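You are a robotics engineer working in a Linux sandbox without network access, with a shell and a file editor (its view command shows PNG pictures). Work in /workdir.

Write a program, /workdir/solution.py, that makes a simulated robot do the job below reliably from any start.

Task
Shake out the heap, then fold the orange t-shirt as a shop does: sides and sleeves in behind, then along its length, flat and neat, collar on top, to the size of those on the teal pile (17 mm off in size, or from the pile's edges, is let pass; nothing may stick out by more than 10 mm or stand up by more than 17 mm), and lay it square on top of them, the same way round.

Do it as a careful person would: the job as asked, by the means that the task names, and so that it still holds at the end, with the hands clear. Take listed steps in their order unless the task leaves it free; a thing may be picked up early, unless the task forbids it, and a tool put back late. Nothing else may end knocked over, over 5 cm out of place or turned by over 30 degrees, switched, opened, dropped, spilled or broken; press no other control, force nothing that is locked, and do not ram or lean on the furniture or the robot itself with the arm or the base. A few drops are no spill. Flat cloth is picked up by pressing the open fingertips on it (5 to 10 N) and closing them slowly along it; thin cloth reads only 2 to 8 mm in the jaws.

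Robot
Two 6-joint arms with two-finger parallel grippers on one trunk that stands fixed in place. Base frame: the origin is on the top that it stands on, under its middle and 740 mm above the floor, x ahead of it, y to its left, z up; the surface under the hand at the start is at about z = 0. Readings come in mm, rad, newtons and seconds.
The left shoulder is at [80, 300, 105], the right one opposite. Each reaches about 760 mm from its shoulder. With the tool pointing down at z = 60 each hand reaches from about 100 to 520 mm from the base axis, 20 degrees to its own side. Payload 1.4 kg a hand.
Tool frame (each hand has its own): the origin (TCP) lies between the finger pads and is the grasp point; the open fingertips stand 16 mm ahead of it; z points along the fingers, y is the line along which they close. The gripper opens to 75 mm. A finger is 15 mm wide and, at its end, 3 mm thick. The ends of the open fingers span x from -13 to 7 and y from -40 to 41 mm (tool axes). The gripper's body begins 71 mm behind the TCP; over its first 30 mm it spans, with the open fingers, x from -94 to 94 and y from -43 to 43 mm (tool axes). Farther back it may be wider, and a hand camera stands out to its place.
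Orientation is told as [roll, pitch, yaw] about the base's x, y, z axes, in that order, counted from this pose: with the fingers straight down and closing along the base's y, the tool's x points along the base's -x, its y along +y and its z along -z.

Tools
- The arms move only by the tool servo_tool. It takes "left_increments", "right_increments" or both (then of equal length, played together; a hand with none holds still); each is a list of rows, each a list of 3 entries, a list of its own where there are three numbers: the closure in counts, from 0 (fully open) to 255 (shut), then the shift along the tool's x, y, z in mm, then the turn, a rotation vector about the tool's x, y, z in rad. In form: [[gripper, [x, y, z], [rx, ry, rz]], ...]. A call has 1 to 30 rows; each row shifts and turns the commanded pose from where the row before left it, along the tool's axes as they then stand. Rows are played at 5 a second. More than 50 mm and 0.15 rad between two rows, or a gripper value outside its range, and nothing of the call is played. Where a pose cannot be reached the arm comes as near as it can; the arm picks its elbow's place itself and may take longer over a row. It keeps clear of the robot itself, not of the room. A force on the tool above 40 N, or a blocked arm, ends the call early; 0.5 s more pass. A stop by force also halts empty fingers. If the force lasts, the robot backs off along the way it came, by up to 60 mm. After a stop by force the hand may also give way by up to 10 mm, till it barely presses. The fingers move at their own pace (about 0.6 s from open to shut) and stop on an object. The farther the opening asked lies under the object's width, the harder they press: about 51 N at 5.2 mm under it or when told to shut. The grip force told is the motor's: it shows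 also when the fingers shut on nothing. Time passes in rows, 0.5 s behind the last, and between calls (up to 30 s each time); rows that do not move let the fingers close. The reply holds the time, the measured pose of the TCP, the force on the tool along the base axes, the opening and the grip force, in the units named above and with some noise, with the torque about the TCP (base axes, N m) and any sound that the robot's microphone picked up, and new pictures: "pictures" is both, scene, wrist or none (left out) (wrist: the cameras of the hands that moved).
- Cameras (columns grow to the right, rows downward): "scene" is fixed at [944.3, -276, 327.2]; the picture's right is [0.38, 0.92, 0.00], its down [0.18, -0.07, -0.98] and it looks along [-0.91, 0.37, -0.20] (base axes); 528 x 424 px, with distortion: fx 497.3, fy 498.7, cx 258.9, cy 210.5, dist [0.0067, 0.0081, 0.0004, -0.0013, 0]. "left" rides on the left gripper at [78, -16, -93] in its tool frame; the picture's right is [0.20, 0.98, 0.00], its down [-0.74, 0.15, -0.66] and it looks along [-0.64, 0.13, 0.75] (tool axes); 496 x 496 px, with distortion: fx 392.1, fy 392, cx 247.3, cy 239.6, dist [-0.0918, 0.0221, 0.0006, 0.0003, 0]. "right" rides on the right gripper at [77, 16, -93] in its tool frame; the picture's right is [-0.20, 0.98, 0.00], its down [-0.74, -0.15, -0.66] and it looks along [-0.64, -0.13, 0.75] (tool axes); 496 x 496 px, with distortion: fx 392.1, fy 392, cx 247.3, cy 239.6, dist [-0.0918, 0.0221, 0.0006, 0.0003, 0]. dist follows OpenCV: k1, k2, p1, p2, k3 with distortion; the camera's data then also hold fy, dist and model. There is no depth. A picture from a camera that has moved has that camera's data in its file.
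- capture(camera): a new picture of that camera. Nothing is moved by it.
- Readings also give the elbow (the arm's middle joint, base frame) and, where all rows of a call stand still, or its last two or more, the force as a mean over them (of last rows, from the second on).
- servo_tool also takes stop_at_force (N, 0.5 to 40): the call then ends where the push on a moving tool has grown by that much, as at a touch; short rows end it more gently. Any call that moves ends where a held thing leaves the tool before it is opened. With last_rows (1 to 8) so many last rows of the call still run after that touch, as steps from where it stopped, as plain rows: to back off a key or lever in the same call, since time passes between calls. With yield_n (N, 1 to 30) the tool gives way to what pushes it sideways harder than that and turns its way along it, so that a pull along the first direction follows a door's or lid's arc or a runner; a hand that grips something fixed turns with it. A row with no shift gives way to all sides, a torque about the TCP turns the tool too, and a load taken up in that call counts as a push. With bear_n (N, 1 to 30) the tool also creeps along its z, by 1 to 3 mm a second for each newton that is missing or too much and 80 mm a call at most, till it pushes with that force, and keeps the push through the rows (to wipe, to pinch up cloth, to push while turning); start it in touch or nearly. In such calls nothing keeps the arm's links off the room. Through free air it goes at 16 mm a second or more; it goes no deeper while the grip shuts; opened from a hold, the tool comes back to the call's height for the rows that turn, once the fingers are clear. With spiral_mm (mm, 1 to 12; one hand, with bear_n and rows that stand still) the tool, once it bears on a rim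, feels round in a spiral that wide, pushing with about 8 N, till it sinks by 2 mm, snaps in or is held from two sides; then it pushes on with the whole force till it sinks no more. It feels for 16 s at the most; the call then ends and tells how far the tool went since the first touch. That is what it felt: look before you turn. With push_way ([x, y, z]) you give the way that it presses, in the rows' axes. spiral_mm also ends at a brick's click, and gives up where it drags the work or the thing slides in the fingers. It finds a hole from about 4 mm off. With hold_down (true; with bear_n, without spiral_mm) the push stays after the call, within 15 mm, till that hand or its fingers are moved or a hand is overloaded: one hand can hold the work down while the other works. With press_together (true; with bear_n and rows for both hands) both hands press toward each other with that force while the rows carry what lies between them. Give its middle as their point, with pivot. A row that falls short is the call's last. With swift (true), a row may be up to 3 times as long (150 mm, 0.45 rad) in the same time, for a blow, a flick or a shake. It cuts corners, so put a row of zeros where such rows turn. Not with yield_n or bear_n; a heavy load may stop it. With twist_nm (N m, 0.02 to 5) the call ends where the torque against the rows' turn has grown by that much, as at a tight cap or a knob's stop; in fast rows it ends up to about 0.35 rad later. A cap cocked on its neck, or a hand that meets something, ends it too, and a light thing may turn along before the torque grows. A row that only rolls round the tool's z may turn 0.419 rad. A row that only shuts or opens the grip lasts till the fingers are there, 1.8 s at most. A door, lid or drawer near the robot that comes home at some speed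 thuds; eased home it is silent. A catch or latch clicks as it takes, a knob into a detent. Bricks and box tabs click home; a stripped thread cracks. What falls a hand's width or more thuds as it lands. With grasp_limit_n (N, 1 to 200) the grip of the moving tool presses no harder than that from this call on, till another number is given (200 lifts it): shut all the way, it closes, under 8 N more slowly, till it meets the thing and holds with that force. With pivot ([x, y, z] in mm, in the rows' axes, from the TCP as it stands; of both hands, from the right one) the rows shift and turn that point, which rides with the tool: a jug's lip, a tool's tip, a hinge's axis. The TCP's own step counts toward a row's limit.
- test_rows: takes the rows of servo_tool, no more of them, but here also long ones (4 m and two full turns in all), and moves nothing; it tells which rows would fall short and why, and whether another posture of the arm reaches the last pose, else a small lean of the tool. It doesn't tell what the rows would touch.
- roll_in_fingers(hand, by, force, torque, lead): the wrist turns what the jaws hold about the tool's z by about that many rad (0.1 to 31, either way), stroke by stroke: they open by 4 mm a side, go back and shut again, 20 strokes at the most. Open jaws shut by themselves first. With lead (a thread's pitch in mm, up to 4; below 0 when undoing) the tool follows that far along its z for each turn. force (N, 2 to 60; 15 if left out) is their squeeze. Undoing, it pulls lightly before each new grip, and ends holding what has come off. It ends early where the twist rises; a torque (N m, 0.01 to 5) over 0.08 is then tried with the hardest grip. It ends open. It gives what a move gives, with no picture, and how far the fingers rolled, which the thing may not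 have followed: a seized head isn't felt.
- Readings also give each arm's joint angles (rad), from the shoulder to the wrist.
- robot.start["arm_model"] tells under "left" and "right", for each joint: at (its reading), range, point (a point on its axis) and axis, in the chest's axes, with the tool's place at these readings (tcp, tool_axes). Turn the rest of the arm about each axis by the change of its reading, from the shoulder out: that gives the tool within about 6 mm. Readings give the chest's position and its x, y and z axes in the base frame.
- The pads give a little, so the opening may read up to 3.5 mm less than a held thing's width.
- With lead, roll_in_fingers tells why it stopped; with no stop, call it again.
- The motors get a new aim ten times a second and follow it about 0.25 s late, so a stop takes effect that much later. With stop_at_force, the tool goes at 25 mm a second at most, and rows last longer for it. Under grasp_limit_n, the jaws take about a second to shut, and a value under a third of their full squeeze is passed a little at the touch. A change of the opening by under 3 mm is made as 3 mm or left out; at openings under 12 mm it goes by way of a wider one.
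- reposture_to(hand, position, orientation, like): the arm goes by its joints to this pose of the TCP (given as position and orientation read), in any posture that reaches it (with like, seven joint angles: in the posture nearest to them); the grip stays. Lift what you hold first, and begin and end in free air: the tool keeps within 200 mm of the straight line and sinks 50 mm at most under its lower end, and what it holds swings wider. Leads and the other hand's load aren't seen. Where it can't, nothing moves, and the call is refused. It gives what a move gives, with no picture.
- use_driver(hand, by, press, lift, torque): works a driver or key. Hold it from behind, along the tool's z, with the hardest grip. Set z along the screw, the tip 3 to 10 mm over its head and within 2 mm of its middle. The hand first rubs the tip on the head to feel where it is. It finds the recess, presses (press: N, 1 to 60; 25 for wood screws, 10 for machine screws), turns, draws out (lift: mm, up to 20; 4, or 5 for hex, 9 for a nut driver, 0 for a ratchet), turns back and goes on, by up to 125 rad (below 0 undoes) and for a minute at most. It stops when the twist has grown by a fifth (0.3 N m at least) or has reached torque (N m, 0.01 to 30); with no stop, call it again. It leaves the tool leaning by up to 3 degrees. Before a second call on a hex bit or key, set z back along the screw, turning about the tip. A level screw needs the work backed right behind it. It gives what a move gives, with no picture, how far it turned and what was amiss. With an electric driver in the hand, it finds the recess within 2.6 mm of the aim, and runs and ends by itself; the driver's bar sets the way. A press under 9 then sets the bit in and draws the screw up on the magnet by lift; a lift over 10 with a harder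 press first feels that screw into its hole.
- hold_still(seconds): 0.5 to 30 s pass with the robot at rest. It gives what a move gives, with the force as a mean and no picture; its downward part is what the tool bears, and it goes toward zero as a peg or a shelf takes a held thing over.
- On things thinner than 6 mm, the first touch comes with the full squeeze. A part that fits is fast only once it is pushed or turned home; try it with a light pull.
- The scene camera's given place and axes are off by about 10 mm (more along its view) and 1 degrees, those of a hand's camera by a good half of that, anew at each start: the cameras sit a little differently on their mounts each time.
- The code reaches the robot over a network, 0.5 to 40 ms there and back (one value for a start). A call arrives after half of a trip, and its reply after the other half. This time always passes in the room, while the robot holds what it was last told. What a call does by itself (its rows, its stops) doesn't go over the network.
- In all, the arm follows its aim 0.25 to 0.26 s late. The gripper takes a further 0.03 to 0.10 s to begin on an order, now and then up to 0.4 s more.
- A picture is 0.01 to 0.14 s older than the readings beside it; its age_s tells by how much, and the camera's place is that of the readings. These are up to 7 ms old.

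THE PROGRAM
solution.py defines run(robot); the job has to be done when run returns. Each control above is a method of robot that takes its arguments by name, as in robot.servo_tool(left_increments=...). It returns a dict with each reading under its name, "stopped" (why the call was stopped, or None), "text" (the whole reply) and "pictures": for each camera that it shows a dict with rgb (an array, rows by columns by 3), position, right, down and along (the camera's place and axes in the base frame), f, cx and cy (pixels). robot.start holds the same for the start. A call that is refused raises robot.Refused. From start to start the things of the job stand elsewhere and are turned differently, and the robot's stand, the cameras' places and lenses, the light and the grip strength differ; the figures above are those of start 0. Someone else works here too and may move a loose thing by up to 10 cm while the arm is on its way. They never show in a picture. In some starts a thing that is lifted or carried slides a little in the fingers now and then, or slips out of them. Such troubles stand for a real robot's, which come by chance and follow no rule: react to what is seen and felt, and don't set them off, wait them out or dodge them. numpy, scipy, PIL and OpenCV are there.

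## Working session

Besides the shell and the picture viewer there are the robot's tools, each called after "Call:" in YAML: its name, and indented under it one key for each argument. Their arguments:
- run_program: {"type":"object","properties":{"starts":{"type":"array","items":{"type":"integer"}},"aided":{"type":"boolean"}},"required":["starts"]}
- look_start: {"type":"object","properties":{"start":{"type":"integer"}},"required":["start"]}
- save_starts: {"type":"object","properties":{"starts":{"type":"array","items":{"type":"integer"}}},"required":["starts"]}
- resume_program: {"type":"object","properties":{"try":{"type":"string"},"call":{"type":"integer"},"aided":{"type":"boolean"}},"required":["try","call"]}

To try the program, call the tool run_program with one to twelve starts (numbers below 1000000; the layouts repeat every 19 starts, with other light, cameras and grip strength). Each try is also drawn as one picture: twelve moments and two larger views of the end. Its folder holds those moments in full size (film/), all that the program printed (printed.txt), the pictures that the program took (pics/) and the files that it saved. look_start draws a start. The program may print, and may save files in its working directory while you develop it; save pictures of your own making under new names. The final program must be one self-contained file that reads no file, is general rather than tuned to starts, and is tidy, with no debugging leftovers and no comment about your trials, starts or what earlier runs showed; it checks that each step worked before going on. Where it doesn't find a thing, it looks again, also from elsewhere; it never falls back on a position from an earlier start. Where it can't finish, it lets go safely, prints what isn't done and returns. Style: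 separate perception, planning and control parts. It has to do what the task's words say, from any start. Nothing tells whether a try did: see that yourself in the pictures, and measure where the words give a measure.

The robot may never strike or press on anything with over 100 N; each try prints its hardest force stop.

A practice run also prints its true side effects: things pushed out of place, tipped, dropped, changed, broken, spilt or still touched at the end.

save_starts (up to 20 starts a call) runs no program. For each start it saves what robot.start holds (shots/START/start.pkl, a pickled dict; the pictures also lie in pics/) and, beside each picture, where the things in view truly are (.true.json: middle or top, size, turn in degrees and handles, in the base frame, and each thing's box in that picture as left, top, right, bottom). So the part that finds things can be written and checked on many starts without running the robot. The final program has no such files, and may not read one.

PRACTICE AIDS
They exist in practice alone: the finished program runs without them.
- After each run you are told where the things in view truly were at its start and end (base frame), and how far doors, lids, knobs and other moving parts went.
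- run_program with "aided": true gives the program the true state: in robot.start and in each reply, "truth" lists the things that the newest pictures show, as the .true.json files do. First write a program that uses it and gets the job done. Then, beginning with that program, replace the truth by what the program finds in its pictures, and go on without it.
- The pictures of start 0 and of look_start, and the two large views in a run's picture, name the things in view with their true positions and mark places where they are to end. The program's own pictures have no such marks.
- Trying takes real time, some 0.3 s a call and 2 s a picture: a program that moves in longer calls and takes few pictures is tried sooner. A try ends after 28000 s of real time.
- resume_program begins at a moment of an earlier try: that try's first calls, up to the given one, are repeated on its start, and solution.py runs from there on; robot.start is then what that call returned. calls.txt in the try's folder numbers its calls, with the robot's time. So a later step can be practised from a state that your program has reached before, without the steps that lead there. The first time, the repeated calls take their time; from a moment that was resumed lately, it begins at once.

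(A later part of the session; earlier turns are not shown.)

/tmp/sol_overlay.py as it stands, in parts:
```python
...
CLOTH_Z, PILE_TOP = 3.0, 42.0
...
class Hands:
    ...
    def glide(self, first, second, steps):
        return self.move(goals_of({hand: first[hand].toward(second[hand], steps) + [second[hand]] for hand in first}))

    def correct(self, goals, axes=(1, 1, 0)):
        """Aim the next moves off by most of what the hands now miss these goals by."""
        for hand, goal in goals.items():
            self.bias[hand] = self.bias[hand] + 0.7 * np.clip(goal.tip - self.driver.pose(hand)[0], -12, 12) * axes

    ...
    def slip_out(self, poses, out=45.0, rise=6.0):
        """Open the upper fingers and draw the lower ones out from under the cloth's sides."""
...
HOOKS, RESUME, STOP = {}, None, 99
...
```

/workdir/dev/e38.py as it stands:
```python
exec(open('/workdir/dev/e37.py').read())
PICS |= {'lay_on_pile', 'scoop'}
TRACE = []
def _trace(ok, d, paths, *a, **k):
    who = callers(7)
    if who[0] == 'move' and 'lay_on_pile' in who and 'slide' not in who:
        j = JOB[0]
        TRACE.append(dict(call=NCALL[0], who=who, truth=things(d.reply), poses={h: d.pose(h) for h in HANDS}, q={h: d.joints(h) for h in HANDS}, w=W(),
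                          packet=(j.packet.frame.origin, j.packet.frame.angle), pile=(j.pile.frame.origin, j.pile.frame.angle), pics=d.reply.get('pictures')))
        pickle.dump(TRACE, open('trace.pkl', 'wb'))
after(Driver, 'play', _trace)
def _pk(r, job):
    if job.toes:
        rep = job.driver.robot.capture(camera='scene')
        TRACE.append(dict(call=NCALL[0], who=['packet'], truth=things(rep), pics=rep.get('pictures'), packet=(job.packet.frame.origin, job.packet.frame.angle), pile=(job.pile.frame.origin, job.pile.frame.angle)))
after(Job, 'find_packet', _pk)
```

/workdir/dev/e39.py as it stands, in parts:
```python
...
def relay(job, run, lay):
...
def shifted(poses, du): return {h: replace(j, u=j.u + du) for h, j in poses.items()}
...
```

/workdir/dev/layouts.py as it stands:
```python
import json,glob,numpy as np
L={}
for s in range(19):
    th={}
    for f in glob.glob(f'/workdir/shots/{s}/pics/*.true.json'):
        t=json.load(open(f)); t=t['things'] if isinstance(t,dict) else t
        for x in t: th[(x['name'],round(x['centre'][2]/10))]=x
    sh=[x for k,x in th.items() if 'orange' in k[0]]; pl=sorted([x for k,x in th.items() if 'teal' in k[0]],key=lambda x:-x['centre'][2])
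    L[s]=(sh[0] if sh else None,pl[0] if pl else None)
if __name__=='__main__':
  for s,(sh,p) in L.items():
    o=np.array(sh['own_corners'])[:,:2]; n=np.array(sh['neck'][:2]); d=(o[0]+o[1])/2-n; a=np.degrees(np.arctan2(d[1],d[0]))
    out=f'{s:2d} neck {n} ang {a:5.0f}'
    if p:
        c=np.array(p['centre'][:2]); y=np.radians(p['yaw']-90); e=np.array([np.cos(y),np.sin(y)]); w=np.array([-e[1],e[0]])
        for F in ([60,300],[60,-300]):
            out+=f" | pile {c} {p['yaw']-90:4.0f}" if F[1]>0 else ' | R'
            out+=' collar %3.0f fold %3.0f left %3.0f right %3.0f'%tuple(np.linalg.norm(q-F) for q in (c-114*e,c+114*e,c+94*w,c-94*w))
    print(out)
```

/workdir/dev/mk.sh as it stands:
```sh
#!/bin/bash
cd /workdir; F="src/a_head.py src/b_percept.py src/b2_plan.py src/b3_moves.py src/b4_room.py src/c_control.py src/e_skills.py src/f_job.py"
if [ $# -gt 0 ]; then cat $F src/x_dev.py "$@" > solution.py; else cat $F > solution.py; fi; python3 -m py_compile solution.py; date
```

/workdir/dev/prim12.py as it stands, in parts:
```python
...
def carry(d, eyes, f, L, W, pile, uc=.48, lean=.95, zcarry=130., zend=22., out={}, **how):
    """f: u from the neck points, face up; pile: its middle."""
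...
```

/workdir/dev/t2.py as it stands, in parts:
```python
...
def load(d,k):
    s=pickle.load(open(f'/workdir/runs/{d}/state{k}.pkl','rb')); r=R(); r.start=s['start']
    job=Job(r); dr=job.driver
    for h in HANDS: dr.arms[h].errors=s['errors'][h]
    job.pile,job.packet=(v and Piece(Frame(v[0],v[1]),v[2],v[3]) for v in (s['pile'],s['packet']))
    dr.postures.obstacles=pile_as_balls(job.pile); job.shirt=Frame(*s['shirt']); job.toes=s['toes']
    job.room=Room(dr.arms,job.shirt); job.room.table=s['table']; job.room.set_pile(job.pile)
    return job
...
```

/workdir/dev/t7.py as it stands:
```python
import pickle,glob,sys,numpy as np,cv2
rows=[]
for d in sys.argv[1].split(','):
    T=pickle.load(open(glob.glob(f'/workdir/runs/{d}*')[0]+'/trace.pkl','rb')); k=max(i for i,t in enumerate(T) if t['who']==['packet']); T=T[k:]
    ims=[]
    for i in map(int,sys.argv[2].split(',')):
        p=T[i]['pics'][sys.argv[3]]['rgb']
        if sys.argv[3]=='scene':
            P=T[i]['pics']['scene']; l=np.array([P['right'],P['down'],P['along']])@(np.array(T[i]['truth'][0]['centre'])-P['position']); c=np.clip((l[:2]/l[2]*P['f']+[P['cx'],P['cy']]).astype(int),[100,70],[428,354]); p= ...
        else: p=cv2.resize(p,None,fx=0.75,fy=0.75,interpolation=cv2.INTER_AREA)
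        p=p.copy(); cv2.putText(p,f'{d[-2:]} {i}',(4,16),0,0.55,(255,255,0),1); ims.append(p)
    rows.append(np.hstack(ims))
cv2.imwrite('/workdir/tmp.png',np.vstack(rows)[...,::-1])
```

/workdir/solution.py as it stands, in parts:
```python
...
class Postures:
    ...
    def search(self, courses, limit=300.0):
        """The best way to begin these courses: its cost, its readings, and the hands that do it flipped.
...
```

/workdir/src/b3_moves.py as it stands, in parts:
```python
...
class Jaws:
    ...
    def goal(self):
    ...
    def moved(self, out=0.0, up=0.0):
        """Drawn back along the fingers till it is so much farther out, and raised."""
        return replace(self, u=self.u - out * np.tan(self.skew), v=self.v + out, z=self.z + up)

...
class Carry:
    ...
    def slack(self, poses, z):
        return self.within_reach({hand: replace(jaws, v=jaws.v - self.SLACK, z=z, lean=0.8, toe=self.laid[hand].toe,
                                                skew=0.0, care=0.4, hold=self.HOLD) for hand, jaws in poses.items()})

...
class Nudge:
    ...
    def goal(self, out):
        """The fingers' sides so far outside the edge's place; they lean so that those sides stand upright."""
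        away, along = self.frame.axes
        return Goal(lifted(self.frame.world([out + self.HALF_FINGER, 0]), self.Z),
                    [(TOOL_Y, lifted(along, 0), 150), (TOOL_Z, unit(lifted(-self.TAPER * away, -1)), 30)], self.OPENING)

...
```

```bash
cd /workdir && d=$(ls -d runs/057*); cat $d/log.txt | grep -v "look_\|park"| cut -c1-220; python3 - <<'E'
import pickle,glob,numpy as np,cv2
d=glob.glob('/workdir/runs/057*')[0]
T=pickle.load(open(d+'/trace.pkl','rb'))
ims=[]
for t in T:
    x=t['truth'][0]; o,a=t['pile']; A=np.array([[np.cos(a),np.sin(a)],[-np.sin(a),np.cos(a)]]); l=lambda p: np.r_[A@(np.array(p[:2])-o),p[2]].round()
    print('neck',l(x['neck']),'hem',l(x['own_corners'][0]),l(x['own_corners'][1]),'mid',l(x['centre']),x['top_z'],[l(t['poses'][h][0]) for h in t['poses']])
    P=t['pics']['scene']; q=np.array([P['right'],P['down'],P['along']])@(np.array(x['centre'])-P['position']); c=np.clip((q[:2]/q[2]*P['f']+[P['cx'],P['cy']]).astype(int),[100,70],[428,354]); ims.append(cv2.resize(P['rgb'][c[1]-70:c[1]+70,c[0]-100:c[0]+100],None,fx=2.2,fy=2.2,interpolation=cv2.INTER_CUBIC))
im=cv2.imread(glob.glob(d+'/v*_laid.png')[0])[...,::-1]; ims.append(cv2.resize(im,(440,308)))
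while len(ims)%3: ims.append(ims[0]*0)
cv2.imwrite('/workdir/tmp.png',np.vstack([np.hstack(ims[i:i+3]) for i in range(0,len(ims),3)])[...,::-1])
E
```

```text
R off left [ 0.4 -1.7 -0.7]
R off right [-1.5 -1.1 -1. ]
  [1] move<glide<lay               t=359.9 real=65 l aim[360.6 465.2 117. ] off[-1.3 -0.5 -5.1] z[ 75 -57 -33] F[-0.3  1.1 -0.4] e=1.73 w=5.8 
  [1] move<glide<lay               t=359.9 real=65 r aim[362.5 382.2 117. ] off[ -0.3  -1.6 -16.1] z[ 23  85 -48] F[-0.6 -1.2 -1.1] e=0.59 w=6.8 
  [2] move<glide<lay               t=361.2 real=76 l aim[363.4 465.6  97.6] off[-1.6 -0.2  2.2] z[ 76 -57 -32] F[0.5 1.3 0.2] e=1.75 w=5.8 
  [2] move<glide<lay               t=361.2 real=76 r aim[364.8 383.3 102.4] off[-2.9 -0.9  4.5] z[ 23  85 -47] F[-0.5 -3.3 -0.3] e=0.57 w=6.8 
  [3] move<glide<lay               t=363.1 real=92 l aim[396.4 465.7  85.6] off[-2.8  0.6  0.7] z[ 76 -57 -32] F[-1.2 -2.   0.8] e=1.77 w=5.8 
  [3] move<glide<lay               t=363.1 real=92 r aim[397.8 383.5  90.4] off[-4.  -0.2  5.3] z[ 21  90 -39] F[ 0.1 -0.5  0.4] e=0.56 w=6.8 
  [4] move<glide<lay               t=365.1 real=111 l aim[401.3 485.7  63.6] off[ 0.2 -4.5  6.4] z[ 62 -69 -37] F[-1.  -3.9  0.6] e=1.29 w=5.8 
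  [4] move<glide<lay               t=365.1 real=111 r aim[402.9 363.4  68.4] off[-7.4  3.  -9.4] z[  4  92 -38] F[-0.2  0.8  0.2] e=0.71 w=6.8 
  [5] move<slip_out<lay            t=368.0 real=128 l aim[374.1 521.5 151.5] off[-0.6 -1.8 -0.8] z[ 69 -52 -50] F[ 0.1 -1.  -0.6] e=1.24 w=26.3 
  [5] move<slip_out<lay            t=368.0 real=128 r aim[400.9 318.2 156.5] off[-0.8  2.2 -9.6] z[  5  93 -37] F[1.2 2.6 1. ] e=0.97 w=25.9 
R LAID box u -101.0 91.0 v -94.5 100.5 rect [-2.  4.] [193. 194.] 3.2 sides [(-88, 88), (-93, 91), (-94, 97), (-93, 99), (-85, 88), (-51, 82)] ends [(-89, 79), (-90, 88), (-87, 89)]
R   laid own [[-58, -57, 47], [-44, 67, 54], [-30, -55, 68], [8, 30, 59]] corners [[91, 79], [-85, 82], [-84, -91], [76, -87]] neck [-91.  -5.] top 93.0 open 0.23
neck [-96.  -4.  44.] hem [-79. -56.  61.] [-76.  58.  79.] mid [-21.  -1.  88.] 139.0 [array([-38.,  39., 112.]), array([-36., -45., 101.])]
neck [-103.   -6.   45.] hem [-78. -57.  68.] [-74.  58.  67.] mid [-20.  -2.  86.] 135.0 [array([-36.,  40., 100.]), array([-36., -43., 107.])]
neck [-90.  -7.  43.] hem [-48. -53.  58.] [-46.  58.  60.] mid [ 7. -2. 75.] 123.0 [array([-4., 41., 86.]), array([ -4., -42.,  96.])]
neck [-87.  -5.  45.] hem [-58. -58.  47.] [-43.  67.  55.] mid [10. -4. 62.] 95.0 [array([ 4., 56., 70.]), array([ -3., -59.,  59.])]
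neck [-91.  -5.  44.] hem [-58. -57.  47.] [-44.  67.  54.] mid [10. -4. 62.] 93.0 [array([-24.,  94., 151.]), array([   2., -105.,  147.])]
```

View /workdir/tmp.png

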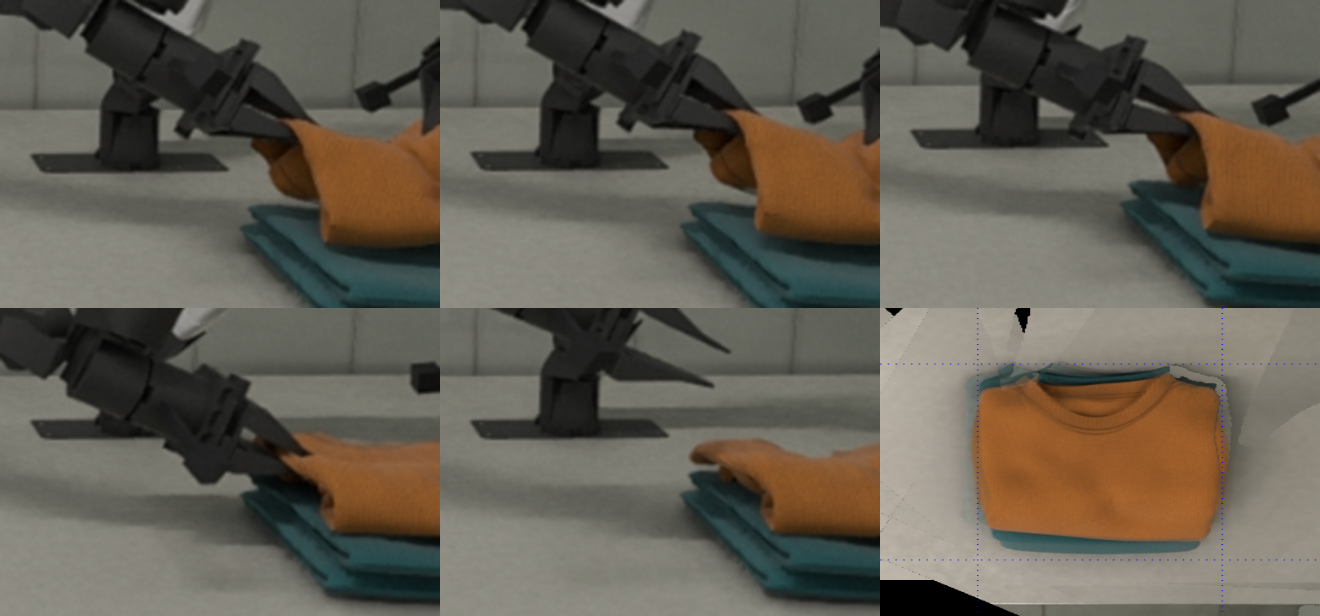

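```bash
cd /workdir && ls -d src_bak*; diff src_bak_ctx12/b3_moves.py src_bak_ctx13/b3_moves.py | head -80; diff src_bak_ctx12/f_job.py src_bak_ctx13/f_job.py | head -60; grep -l "GRIP_U" dev/e*.py | xargs grep -n "GRIP_U" | cut -c1-200 | head -30
```

```text
src_bak_ctx10
src_bak_ctx11
src_bak_ctx12
src_bak_ctx13
src_bak_ctx9
152,154c152,154
<     LEAN, OPENING, GAP, BITE, GIVE, DEEPER, PUSH = 1.25, 54.0, 12.0, 22.0, 7.0, 16.0, 1.5
<     GRIP_U, SLACK, HEIGHT, HOLD, EASY = -6.0, 20.0, 170.0, 150.0, 25.0
<     LEAD = np.array([8.0, -6.0])            # the packet settles short of where the hands lay it
---
>     LEAN, OPENING, GAP, BITE, GIVE, DEEPER, PUSH = 1.25, 54.0, 12.0, 22.0, 3.0, 16.0, 1.5
>     GRIP_U, SLACK, HEIGHT, HOLD, EASY = -6.0, 20.0, 140.0, 150.0, 25.0
>     LEAD = np.array([9.0, -6.0])            # the packet settles short of where the hands lay it
156d155
<     AHEAD = 34.0                            # its drooping end touches first, so it is laid away from that end
157a157
>     SWERVE = 0.002                          # rad by which it turns for each mm that one hand draws it
191a192,200
>     def taken(self, poses):
>         """Aim for the pile by where and how the hands have really come to hold the packet's sides."""
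>         for hand, (tip, tool) in poses.items():
>             frame = self.edge[hand].frame
>             across, _, along = lifted(frame.axes[0], 0) @ tool
>             toe = np.arctan2(along, abs(across))
>             self.square[hand] = replace(self.square[hand], u=frame.local(tip)[0] - self.GIVE * np.tan(toe), toe=toe)
>         self.laid = self.within_reach(self.square)
> 
193a203
>         frame = next(iter(poses.values())).frame
195c205,206
<         return {hand: replace(jaws, frame=Frame(jaws.frame.origin - shift, jaws.frame.angle)) for hand, jaws in poses.items()}
---
>         frame = Frame(frame.origin - shift, frame.angle + self.SWERVE * frame.axes[1] @ shift)
>         return {hand: replace(jaws, frame=frame) for hand, jaws in poses.items()}
207,210c218,220
<     def slack(self, poses, z, ahead=0.0):
<         return self.within_reach({hand: replace(jaws, u=jaws.u + ahead, v=jaws.v - self.SLACK, z=z, lean=0.8, skew=0.0,
<                                                 toe=self.laid[hand].toe, care=0.4, hold=self.HOLD)
<                                   for hand, jaws in poses.items()})
---
>     def slack(self, poses, z):
>         return self.within_reach({hand: replace(jaws, v=jaws.v - self.SLACK, z=z, lean=0.8, toe=self.laid[hand].toe,
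>                                                 skew=0.0, care=0.4, hold=self.HOLD) for hand, jaws in poses.items()})
213c223
<         up, over = self.slack(self.held, self.HEIGHT), self.slack(self.laid, self.HEIGHT, self.AHEAD)
---
>         up, over = self.slack(self.held, self.HEIGHT), self.slack(self.laid, self.HEIGHT)
251c261
<     OPENING, HALF_FINGER, GAP, GIVE, Z = 60.0, 3.0, 18.0, 7.0, PILE_TOP + 7
---
>     OPENING, HALF_FINGER, TAPER, GAP, GIVE, Z = 60.0, 3.0, 0.25, 18.0, 8.0, PILE_TOP + 3
269,270c279,282
<         """The fingers' sides so far outside the edge's place."""
<         return upright(lifted(self.frame.world([out + self.HALF_FINGER, 0]), self.Z), self.frame.axes[1], self.OPENING)
---
>         """The fingers' sides so far outside the edge's place; they lean so that those sides stand upright."""
>         away, along = self.frame.axes
>         return Goal(lifted(self.frame.world([out + self.HALF_FINGER, 0]), self.Z),
>                     [(TOOL_Y, lifted(along, 0), 150), (TOOL_Z, unit(lifted(-self.TAPER * away, -1)), 30)], self.OPENING)
244,245c244,245
<         over, near = carry.slack(carry.laid, carry.HEIGHT, carry.AHEAD), carry.slack(carry.laid, PILE_TOP + 60, 2.0)
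<         for first, second, steps in ((carry.held, low, 6), (low, up, 6), (up, over, 20), (over, near, 7)):
---
>         over, near = carry.slack(carry.laid, carry.HEIGHT), carry.slack(carry.laid, PILE_TOP + 60)
>         for first, second, steps in ((carry.held, low, 6), (low, up, 6), (up, over, 20), (over, near, 5)):
261c261
<         for _ in range(self.TRIES + 1):
---
>         for round_ in range(self.TRIES + 1):
270c270,271
<             spots, nudges = np.clip(bumps[:4, :2], [-80, -58], [80, 58]), Nudge.needed(pile, pile.frame.world(uv), 6.0)
---
>             spots = np.clip(bumps[:4, :2], [-80, -58], [80, 58])
>             nudges = Nudge.needed(pile, pile.frame.world(uv), 8.0) if round_ < 2 else []
89:    if START == 17: Carry.SLACK, Carry.GRIP_U = 22., 108.
90:    if START == 4: Carry.GRIP_U = 70.
```

```bash
cd /workdir && python3 dev/t7.py 055_start63,055_start76,055_start90,055_start79 6,7,8,9 scene
```

```text
(no output)
```

View /workdir/tmp.png

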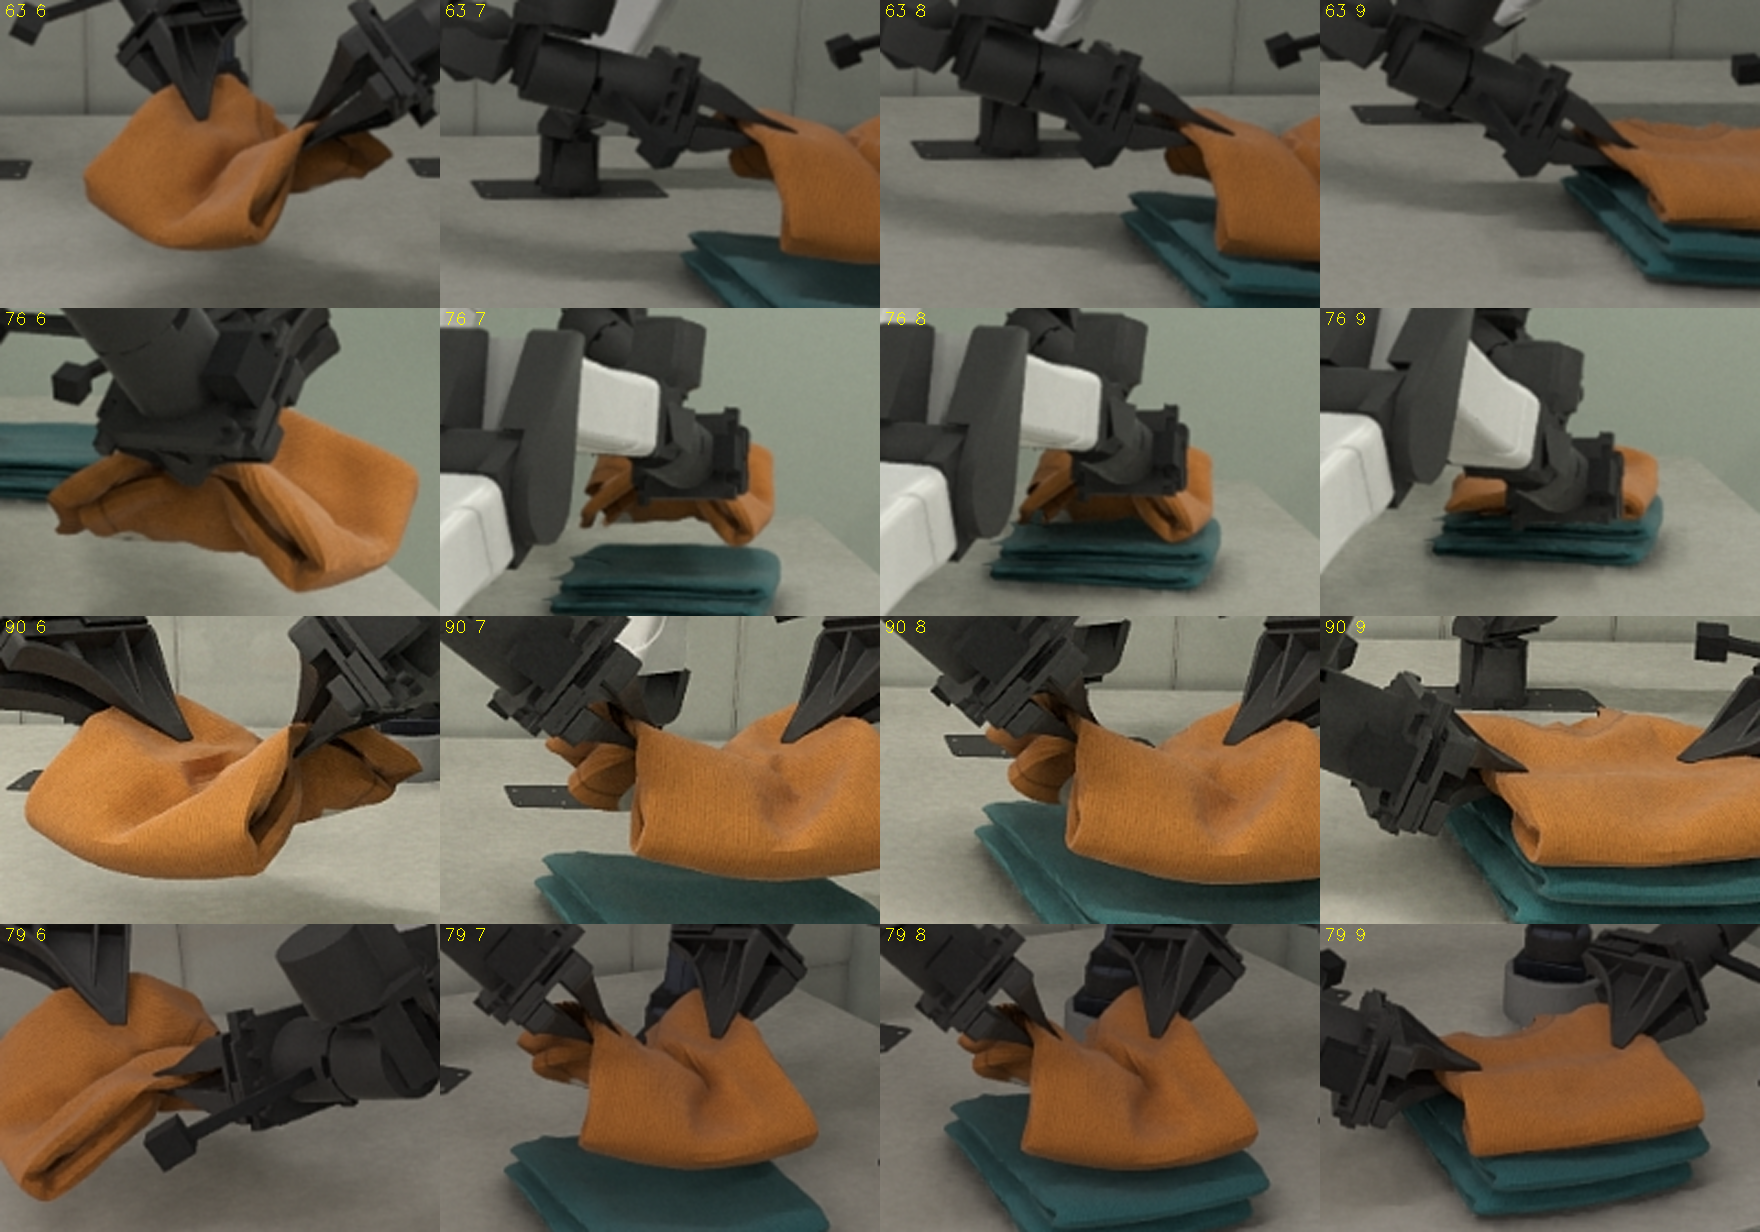

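```bash
cd /workdir && cat > dev/e42.py <<'E'
exec(open('/workdir/dev/e39.py').read())
RESUME = ('055_start63', 7); STOP = 7
def drawn(du, end=0.0, up=0.0):
    def lay(job, hands, carry, over):
        near = shifted(carry.slack(carry.laid, PILE_TOP + 60), du)
        hands.glide(over, shifted(over, du), 3); hands.glide(shifted(over, du), near, 5)
        hands.correct({hand: jaws.goal() for hand, jaws in near.items()}, (1, 1, 1))
        flat = {h: j.moved(0, up) for h, j in shifted(carry.laid, du).items()}
        hands.glide(near, flat, 6)
        hands.glide(flat, shifted(carry.laid, end), 6)
        hands.slip_out(shifted(carry.laid, end))
    return lay
HOOKS['init'] = lambda job: relay(job, RESUME[0], drawn(-28, 2))
E
cat > dev/t8.py <<'E'
import pickle,glob,numpy as np,cv2,sys,os
d=glob.glob(f'/workdir/runs/{sys.argv[1]}*')[0]
os.system(f'grep -E "^R " {d}/log.txt | cut -c1-220')
T=pickle.load(open(d+'/trace.pkl','rb'))
ims=[]
for t in T:
    if 'poses' not in t: continue
    x=t['truth'][0]; o,a=t['pile']; A=np.array([[np.cos(a),np.sin(a)],[-np.sin(a),np.cos(a)]]); l=lambda p: np.r_[A@(np.array(p[:2])-o),p[2]].round()
    print('neck',l(x['neck']),'hem',l(x['own_corners'][0]),l(x['own_corners'][1]),'mid',l(x['centre']),x['top_z'],*[l(t['poses'][h][0]) for h in t['poses']])
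    P=t['pics']['scene']; q=np.array([P['right'],P['down'],P['along']])@(np.array(x['centre'])-P['position']); c=np.clip((q[:2]/q[2]*P['f']+[P['cx'],P['cy']]).astype(int),[100,70],[428,354]); ims.append(cv2.resize(P['rgb'][c[1]-70:c[1]+70,c[0]-100:c[0]+100],None,fx=1.8,fy=1.8,interpolation=cv2.INTER_CUBIC))
ims=ims[-4:]
for f in sorted(glob.glob(d+'/v*_laid.png')+glob.glob(d+'/v*_final.png')[-1:]):
    im=cv2.imread(f)[...,::-1]; ims.append(cv2.resize(im[40:320],(306,252)))
cv2.imwrite('/workdir/tmp.png',np.hstack(ims)[...,::-1])
E
dev/mk.sh dev/e42.py
```

```text
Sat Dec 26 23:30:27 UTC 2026
```

Call:
resume_program:
  try: "055_start63"
  call: 154
  aided: true

```text
start 63: the program ran to its end; ended at 382 s after 14 calls; force stops 0; side effects: none; picture: runs/058_start63/film.png
truly, at the start (base frame, mm): orange t-shirt middle [297.0, -73.0, 2.0], its own corners (two of the hem, then the upper outer ends) [[528.0, 94.0, 2.0], [529.0, -239.0, 2.0], [183.0, -326.0, 3.0], [181.0, 179.0, 3.0]], the middle of its top edge [94.0, -74.0, 2.0], 100% lying open; folded teal t-shirt middle [396.0, 424.0, 31.0], turned 89.0 degrees; folded teal t-shirt middle [386.0, 422.0, 10.0], turned 87.0 degrees
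truly, at the end (base frame, mm): orange t-shirt middle [406.0, 421.0, 59.0], its own corners (two of the hem, then the upper outer ends) [[334.0, 362.0, 48.0], [348.0, 491.0, 53.0], [366.0, 369.0, 68.0], [401.0, 455.0, 51.0]], the middle of its top edge [303.0, 417.0, 43.0], 24% lying open; folded teal t-shirt middle [396.0, 424.0, 31.0], turned 89.0 degrees; folded teal t-shirt middle [386.0, 422.0, 10.0], turned 87.0 degrees
```

```bash
cd /workdir && python3 dev/t8.py 058
```

```text
R off left [ 0.4 -1.7 -0.7]
R off right [-1.5 -1.1 -1. ]
R LAID box u -108.5 97.0 v -97.5 99.0 rect [-6.  1.] [196. 206.] 0.0 sides [(-93, 90), (-96, 93), (-97, 97), (-96, 97), (-90, 87), (-82, 82)] ends [(-98, 91), (-96, 97), (-93, 97)]
R   laid own [[-64, -63, 48], [-50, 66, 53], [-32, -56, 68], [3, 29, 51]] corners [[90, -85], [96, 79], [-85, 87], [-90, -95]] neck [-95.  -8.] top 85.0 open 0.24
neck [-100.   -1.   80.] hem [-78. -52.  87.] [-68.  60. 113.] mid [-12.   1. 101.] 158.0 [-23.  41. 133.] [-25. -43. 111.]
neck [-101.  -10.   63.] hem [-75. -57.  79.] [-71.  57.  85.] mid [-12.  -4.  86.] 130.0 [-26.  40. 104.] [-25. -44. 106.]
neck [-102.   -9.   45.] hem [-86. -63.  47.] [-73.  65.  54.] mid [-15.  -5.  58.] 83.0 [-25.  53.  63.] [-28. -59.  59.]
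neck [-90.  -7.  44.] hem [-63. -63.  50.] [-49.  66.  54.] mid [10. -4. 60.] 88.0 [ 1. 56. 63.] [ -3. -58.  63.]
neck [-95.  -8.  43.] hem [-64. -63.  48.] [-50.  66.  53.] mid [ 8. -5. 59.] 85.0 [-23.  94. 145.] [   2. -105.  135.]
```

View /workdir/tmp.png

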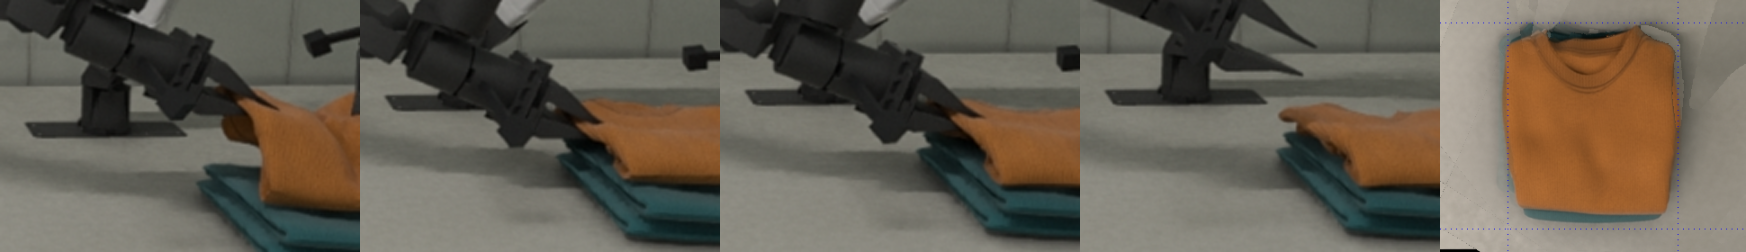

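```bash
cd /workdir && cat > dev/e43.py <<'E'
exec(open('/workdir/dev/e39.py').read())
RESUME = ('055_start63', 7); STOP = 8
def drawn(du, stations):
    def lay(job, hands, carry, over):
        near = shifted(carry.slack(carry.laid, PILE_TOP + 60), du)
        hands.glide(over, near, 6)
        hands.correct({hand: jaws.goal() for hand, jaws in near.items()}, (1, 1, 1))
        last = shifted(carry.laid, du)
        hands.glide(near, last, 6)
        for u, up, n in stations:
            nxt = {h: j.moved(0, up) for h, j in shifted(carry.laid, u).items()}
            hands.glide(last, nxt, n); last = nxt
        hands.slip_out(last)
    return lay
HOOKS['init'] = lambda job: relay(job, RESUME[0], drawn(-18, [(18, 0, 7), (0, 0, 4)]))
E
dev/mk.sh dev/e43.py
```

```text
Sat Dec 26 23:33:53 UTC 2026
```

Call:
resume_program:
  try: "055_start63"
  call: 154
  aided: true

```text
start 63: the program ran to its end; ended at 420 s after 28 calls; force stops 0; side effects: none; picture: runs/059_start63/film.png
truly, at the start (base frame, mm): orange t-shirt middle [297.0, -73.0, 2.0], its own corners (two of the hem, then the upper outer ends) [[528.0, 94.0, 2.0], [529.0, -239.0, 2.0], [183.0, -326.0, 3.0], [181.0, 179.0, 3.0]], the middle of its top edge [94.0, -74.0, 2.0], 100% lying open; folded teal t-shirt middle [396.0, 424.0, 31.0], turned 89.0 degrees; folded teal t-shirt middle [386.0, 422.0, 10.0], turned 87.0 degrees
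truly, at the end (base frame, mm): orange t-shirt middle [416.0, 421.0, 55.0], its own corners (two of the hem, then the upper outer ends) [[341.0, 362.0, 47.0], [360.0, 493.0, 50.0], [372.0, 367.0, 61.0], [408.0, 452.0, 48.0]], the middle of its top edge [312.0, 416.0, 44.0], 25% lying open; folded teal t-shirt middle [396.0, 424.0, 31.0], turned 89.0 degrees; folded teal t-shirt middle [386.0, 422.0, 10.0], turned 87.0 degrees
The shirt lies on the pile, 218 by 189 mm; its edges are at most 10 mm off the pile's.
```

```bash
cd /workdir && python3 dev/t8.py 059; grep -E "R FINAL|R   height" runs/055_start63/log.txt | cut -c1-200
```

```text
R off left [ 0.4 -1.7 -0.7]
R off right [-1.5 -1.1 -1. ]
R LAID box u -96.5 112.0 v -97.5 96.0 rect [ 8. -1.] [194. 208.] 0.0 sides [(-88, 81), (-94, 90), (-97, 94), (-97, 96), (-91, 88), (-84, 82)] ends [(-87, 104), (-77, 110), (-83, 112)]
R   laid own [[-54, -62, 49], [-39, 66, 54], [-23, -58, 64], [13, 28, 51]] corners [[104, -85], [112, 78], [-76, 86], [-79, -94]] neck [-74.  -8.] top 82.0 open 0.24
R == step 7 flattening it square on the pile at call 14 t 382 real 148
R FINAL box u -104.0 113.5 v -96.0 93.0 rect [ 5. -2.] [189. 218.] 0.0 sides [(-90, 88), (-94, 88), (-96, 91), (-94, 93), (-91, 87), (-85, 81)] ends [(-89, 106), (-89, 113), (-90, 113)]
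R   final own [[-57, -63, 47], [-38, 68, 50], [-26, -58, 61], [10, 26, 48]] corners [[105, -86], [113, 78], [-82, 87], [-85, -92]] neck [-86.  -9.] top 74.0 open 0.25
R   height 27 18730 [55.5 66.  72.  72.  72. ] [[-16, 44, 72], [0, 24, 72], [1, 62, 72]] true [74.0]
neck [-89. -12.  62.] hem [-63. -57.  80.] [-62.  56.  81.] mid [-1. -6. 85.] 127.0 [-16.  39. 100.] [-13. -45. 106.]
neck [-88.  -6.  45.] hem [-76. -61.  47.] [-64.  67.  55.] mid [-3. -3. 58.] 84.0 [-16.  56.  64.] [-20. -58.  53.]
neck [-72.  -6.  44.] hem [-47. -62.  51.] [-31.  68.  55.] mid [26. -3. 61.] 89.0 [17. 56. 64.] [ 14. -56.  66.]
neck [-76.  -8.  44.] hem [-54. -62.  49.] [-40.  66.  55.] mid [19. -5. 58.] 81.0 [ 6. 54. 62.] [  2. -59.  54.]
neck [-74.  -8.  43.] hem [-54. -62.  49.] [-39.  66.  54.] mid [20. -5. 59.] 82.0 [-24.  95. 149.] [  -0. -105.  136.]
R FINAL box u -99.5 107.5 v -97.5 91.5 rect [ 4. -3.] [189. 207.] 0.0 sides [(-91, 88), (-96, 91), (-96, 91), (-96, 90), (-91, 88), (-84, 81)] ends [(-93, 100), (-72, 107), (-90, 107)]
R   height 179 16596 [60.  66.  73.5 73.5 73.5] [[-8, 32, 74], [12, 46, 74], [32, -90, 74]] true [75.0]
```

View /workdir/tmp.png

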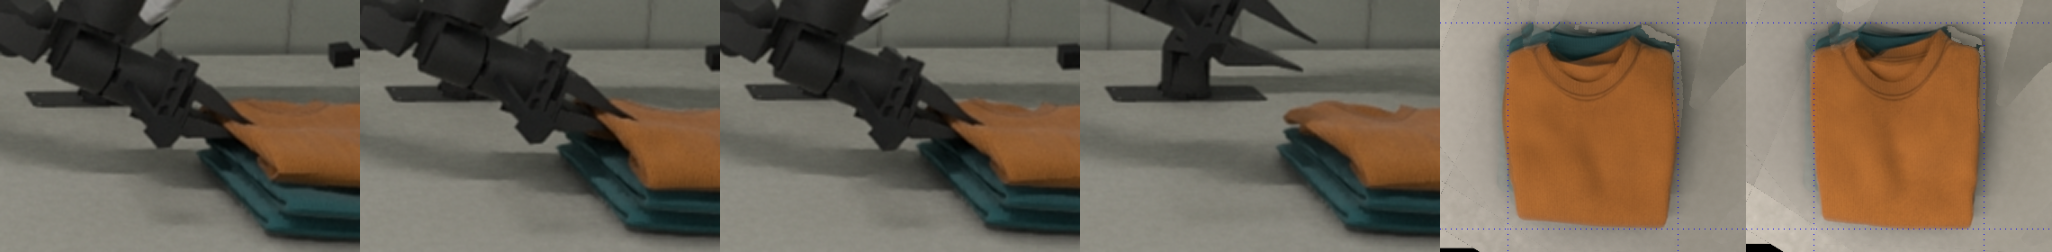

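```bash
cd /workdir && python3 - <<'E'
import glob,re,collections,numpy as np
D=collections.defaultdict(list)
for d in sorted(glob.glob('runs/0[3-5]*')):
    try: s=open(d+'/solution.py').read(); l=open(d+'/log.txt').read()
    except: continue
    m=re.search(r'HEIGHT, BEYOND, POWER, EASY = ([\d.]+), ([\d.]+)',s)
    if not m: continue
    o=re.findall(r'CollarFold.BEYOND\s*=\s*([\d.]+)',s)
    p=re.findall(r'R packet \d+ \S+ (\d+)x(\d+)\nR   packet own \[\[(-?\d+), \S+ \S+ \[(-?\d+),.*neck \[\s*(\S+)',l)
    st=re.findall(r'R strip \S+ (\d+)x(\d+)',l)
    if len(p)>=2 and st: D[(d[5:8],m.group(2),tuple(o))].append([int(st[-1][0]),int(p[0][0]),int(p[1][0]),int(p[-1][0]),(int(p[1][2])+int(p[1][3]))/2,float(p[1][4])])
for k,v in D.items(): v=np.array(v); print(k,len(v),v.mean(0).round(1),v.std(0).round(1))
E
python3 - <<'E'
import json,glob
f=glob.glob('/workdir/shots/0/pics/*scene.true.json') or glob.glob('/workdir/shots/0/*scene*.true.json')
print(open(f[0]).read()[:2500])
E
```

```text
('031', '30.0', ()) 2 [ 432.5  222.5  222.5  223.   -75.  -101.5] [2.5 1.5 2.5 3.  3.  0.5]
('032', '30.0', ()) 4 [ 435.5  225.5  225.2  225.8  -67.5 -101.2] [2.1 3.2 6.6 5.3 5.4 2.4]
('033', '30.0', ()) 11 [ 435.   225.4  226.   226.   -69.8 -102.5] [2.8 5.4 5.2 5.6 5.8 4.6]
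('039', '30.0', ()) 11 [ 433.9  224.2  222.8  225.6  -67.8 -103.4] [3.1 3.7 4.9 5.7 7.5 6.2]
('040', '38.0', ()) 11 [ 436.5  220.2  219.8  220.   -73.4 -101.3] [1.4 2.4 1.7 3.1 3.7 2.3]
('046', '40.0', ()) 9 [ 434.1  221.4  220.4  221.9  -68.8 -102. ] [2.2 3.5 3.6 2.6 4.5 2. ]
('049', '44.0', ()) 12 [ 434.8  223.   222.   223.8  -66.4 -102.1] [2.4 2.  2.9 4.7 5.4 1.9]
('052', '44.0', ()) 12 [ 434.8  222.8  219.9  223.2  -68.9 -102.9] [2.7 2.9 3.9 3.5 5.1 2.4]
('053', '44.0', ()) 12 [ 435.3  222.8  221.2  221.2  -67.8 -102.2] [2.  2.6 3.6 3.6 4.9 2.3]
('054', '44.0', ()) 11 [ 436.3  222.7  221.5  222.5  -69.2 -101.5] [2.  3.3 1.9 4.  5.3 2.4]
('055', '44.0', ()) 12 [ 434.1  221.5  219.7  222.2  -69.5 -101.9] [2.1 3.8 3.9 4.2 5.6 1.9]
{"time_s": 0.0, "things": [{"name": "orange t-shirt", "centre": [287.0, 12.0, 2.0], "corners": [[547.0, 129.0, 2.0], [225.0, 282.0, 3.0], [124.0, -212.0, 3.0], [481.0, -197.0, 2.0]], "top_z": 8.0, "own_corners": [[547.0, 129.0, 2.0], [481.0, -197.0, 2.0], [124.0, -212.0, 3.0], [225.0, 282.0, 3.0]], "lies_open": 1.0, "neck": [88.0, 53.0, 2.0], "box": [103, 289, 462, 429]}, {"name": "folded teal t-shirt", "centre": [335.0, 462.0, 31.0], "size": [189.0, 229.0, 21.0], "yaw": 76.0, "tilt": 0, "foot_top_z": [21.0, 42.0], "box": [445, 275, 529, 325]}, {"name": "folded teal t-shirt", "centre": [326.0, 462.0, 10.0], "size": [189.0, 229.0, 21.0], "yaw": 74.0, "tilt": 0, "foot_top_z": [-2.0, 22.0], "box": [441, 286, 529, 335]}]}
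```

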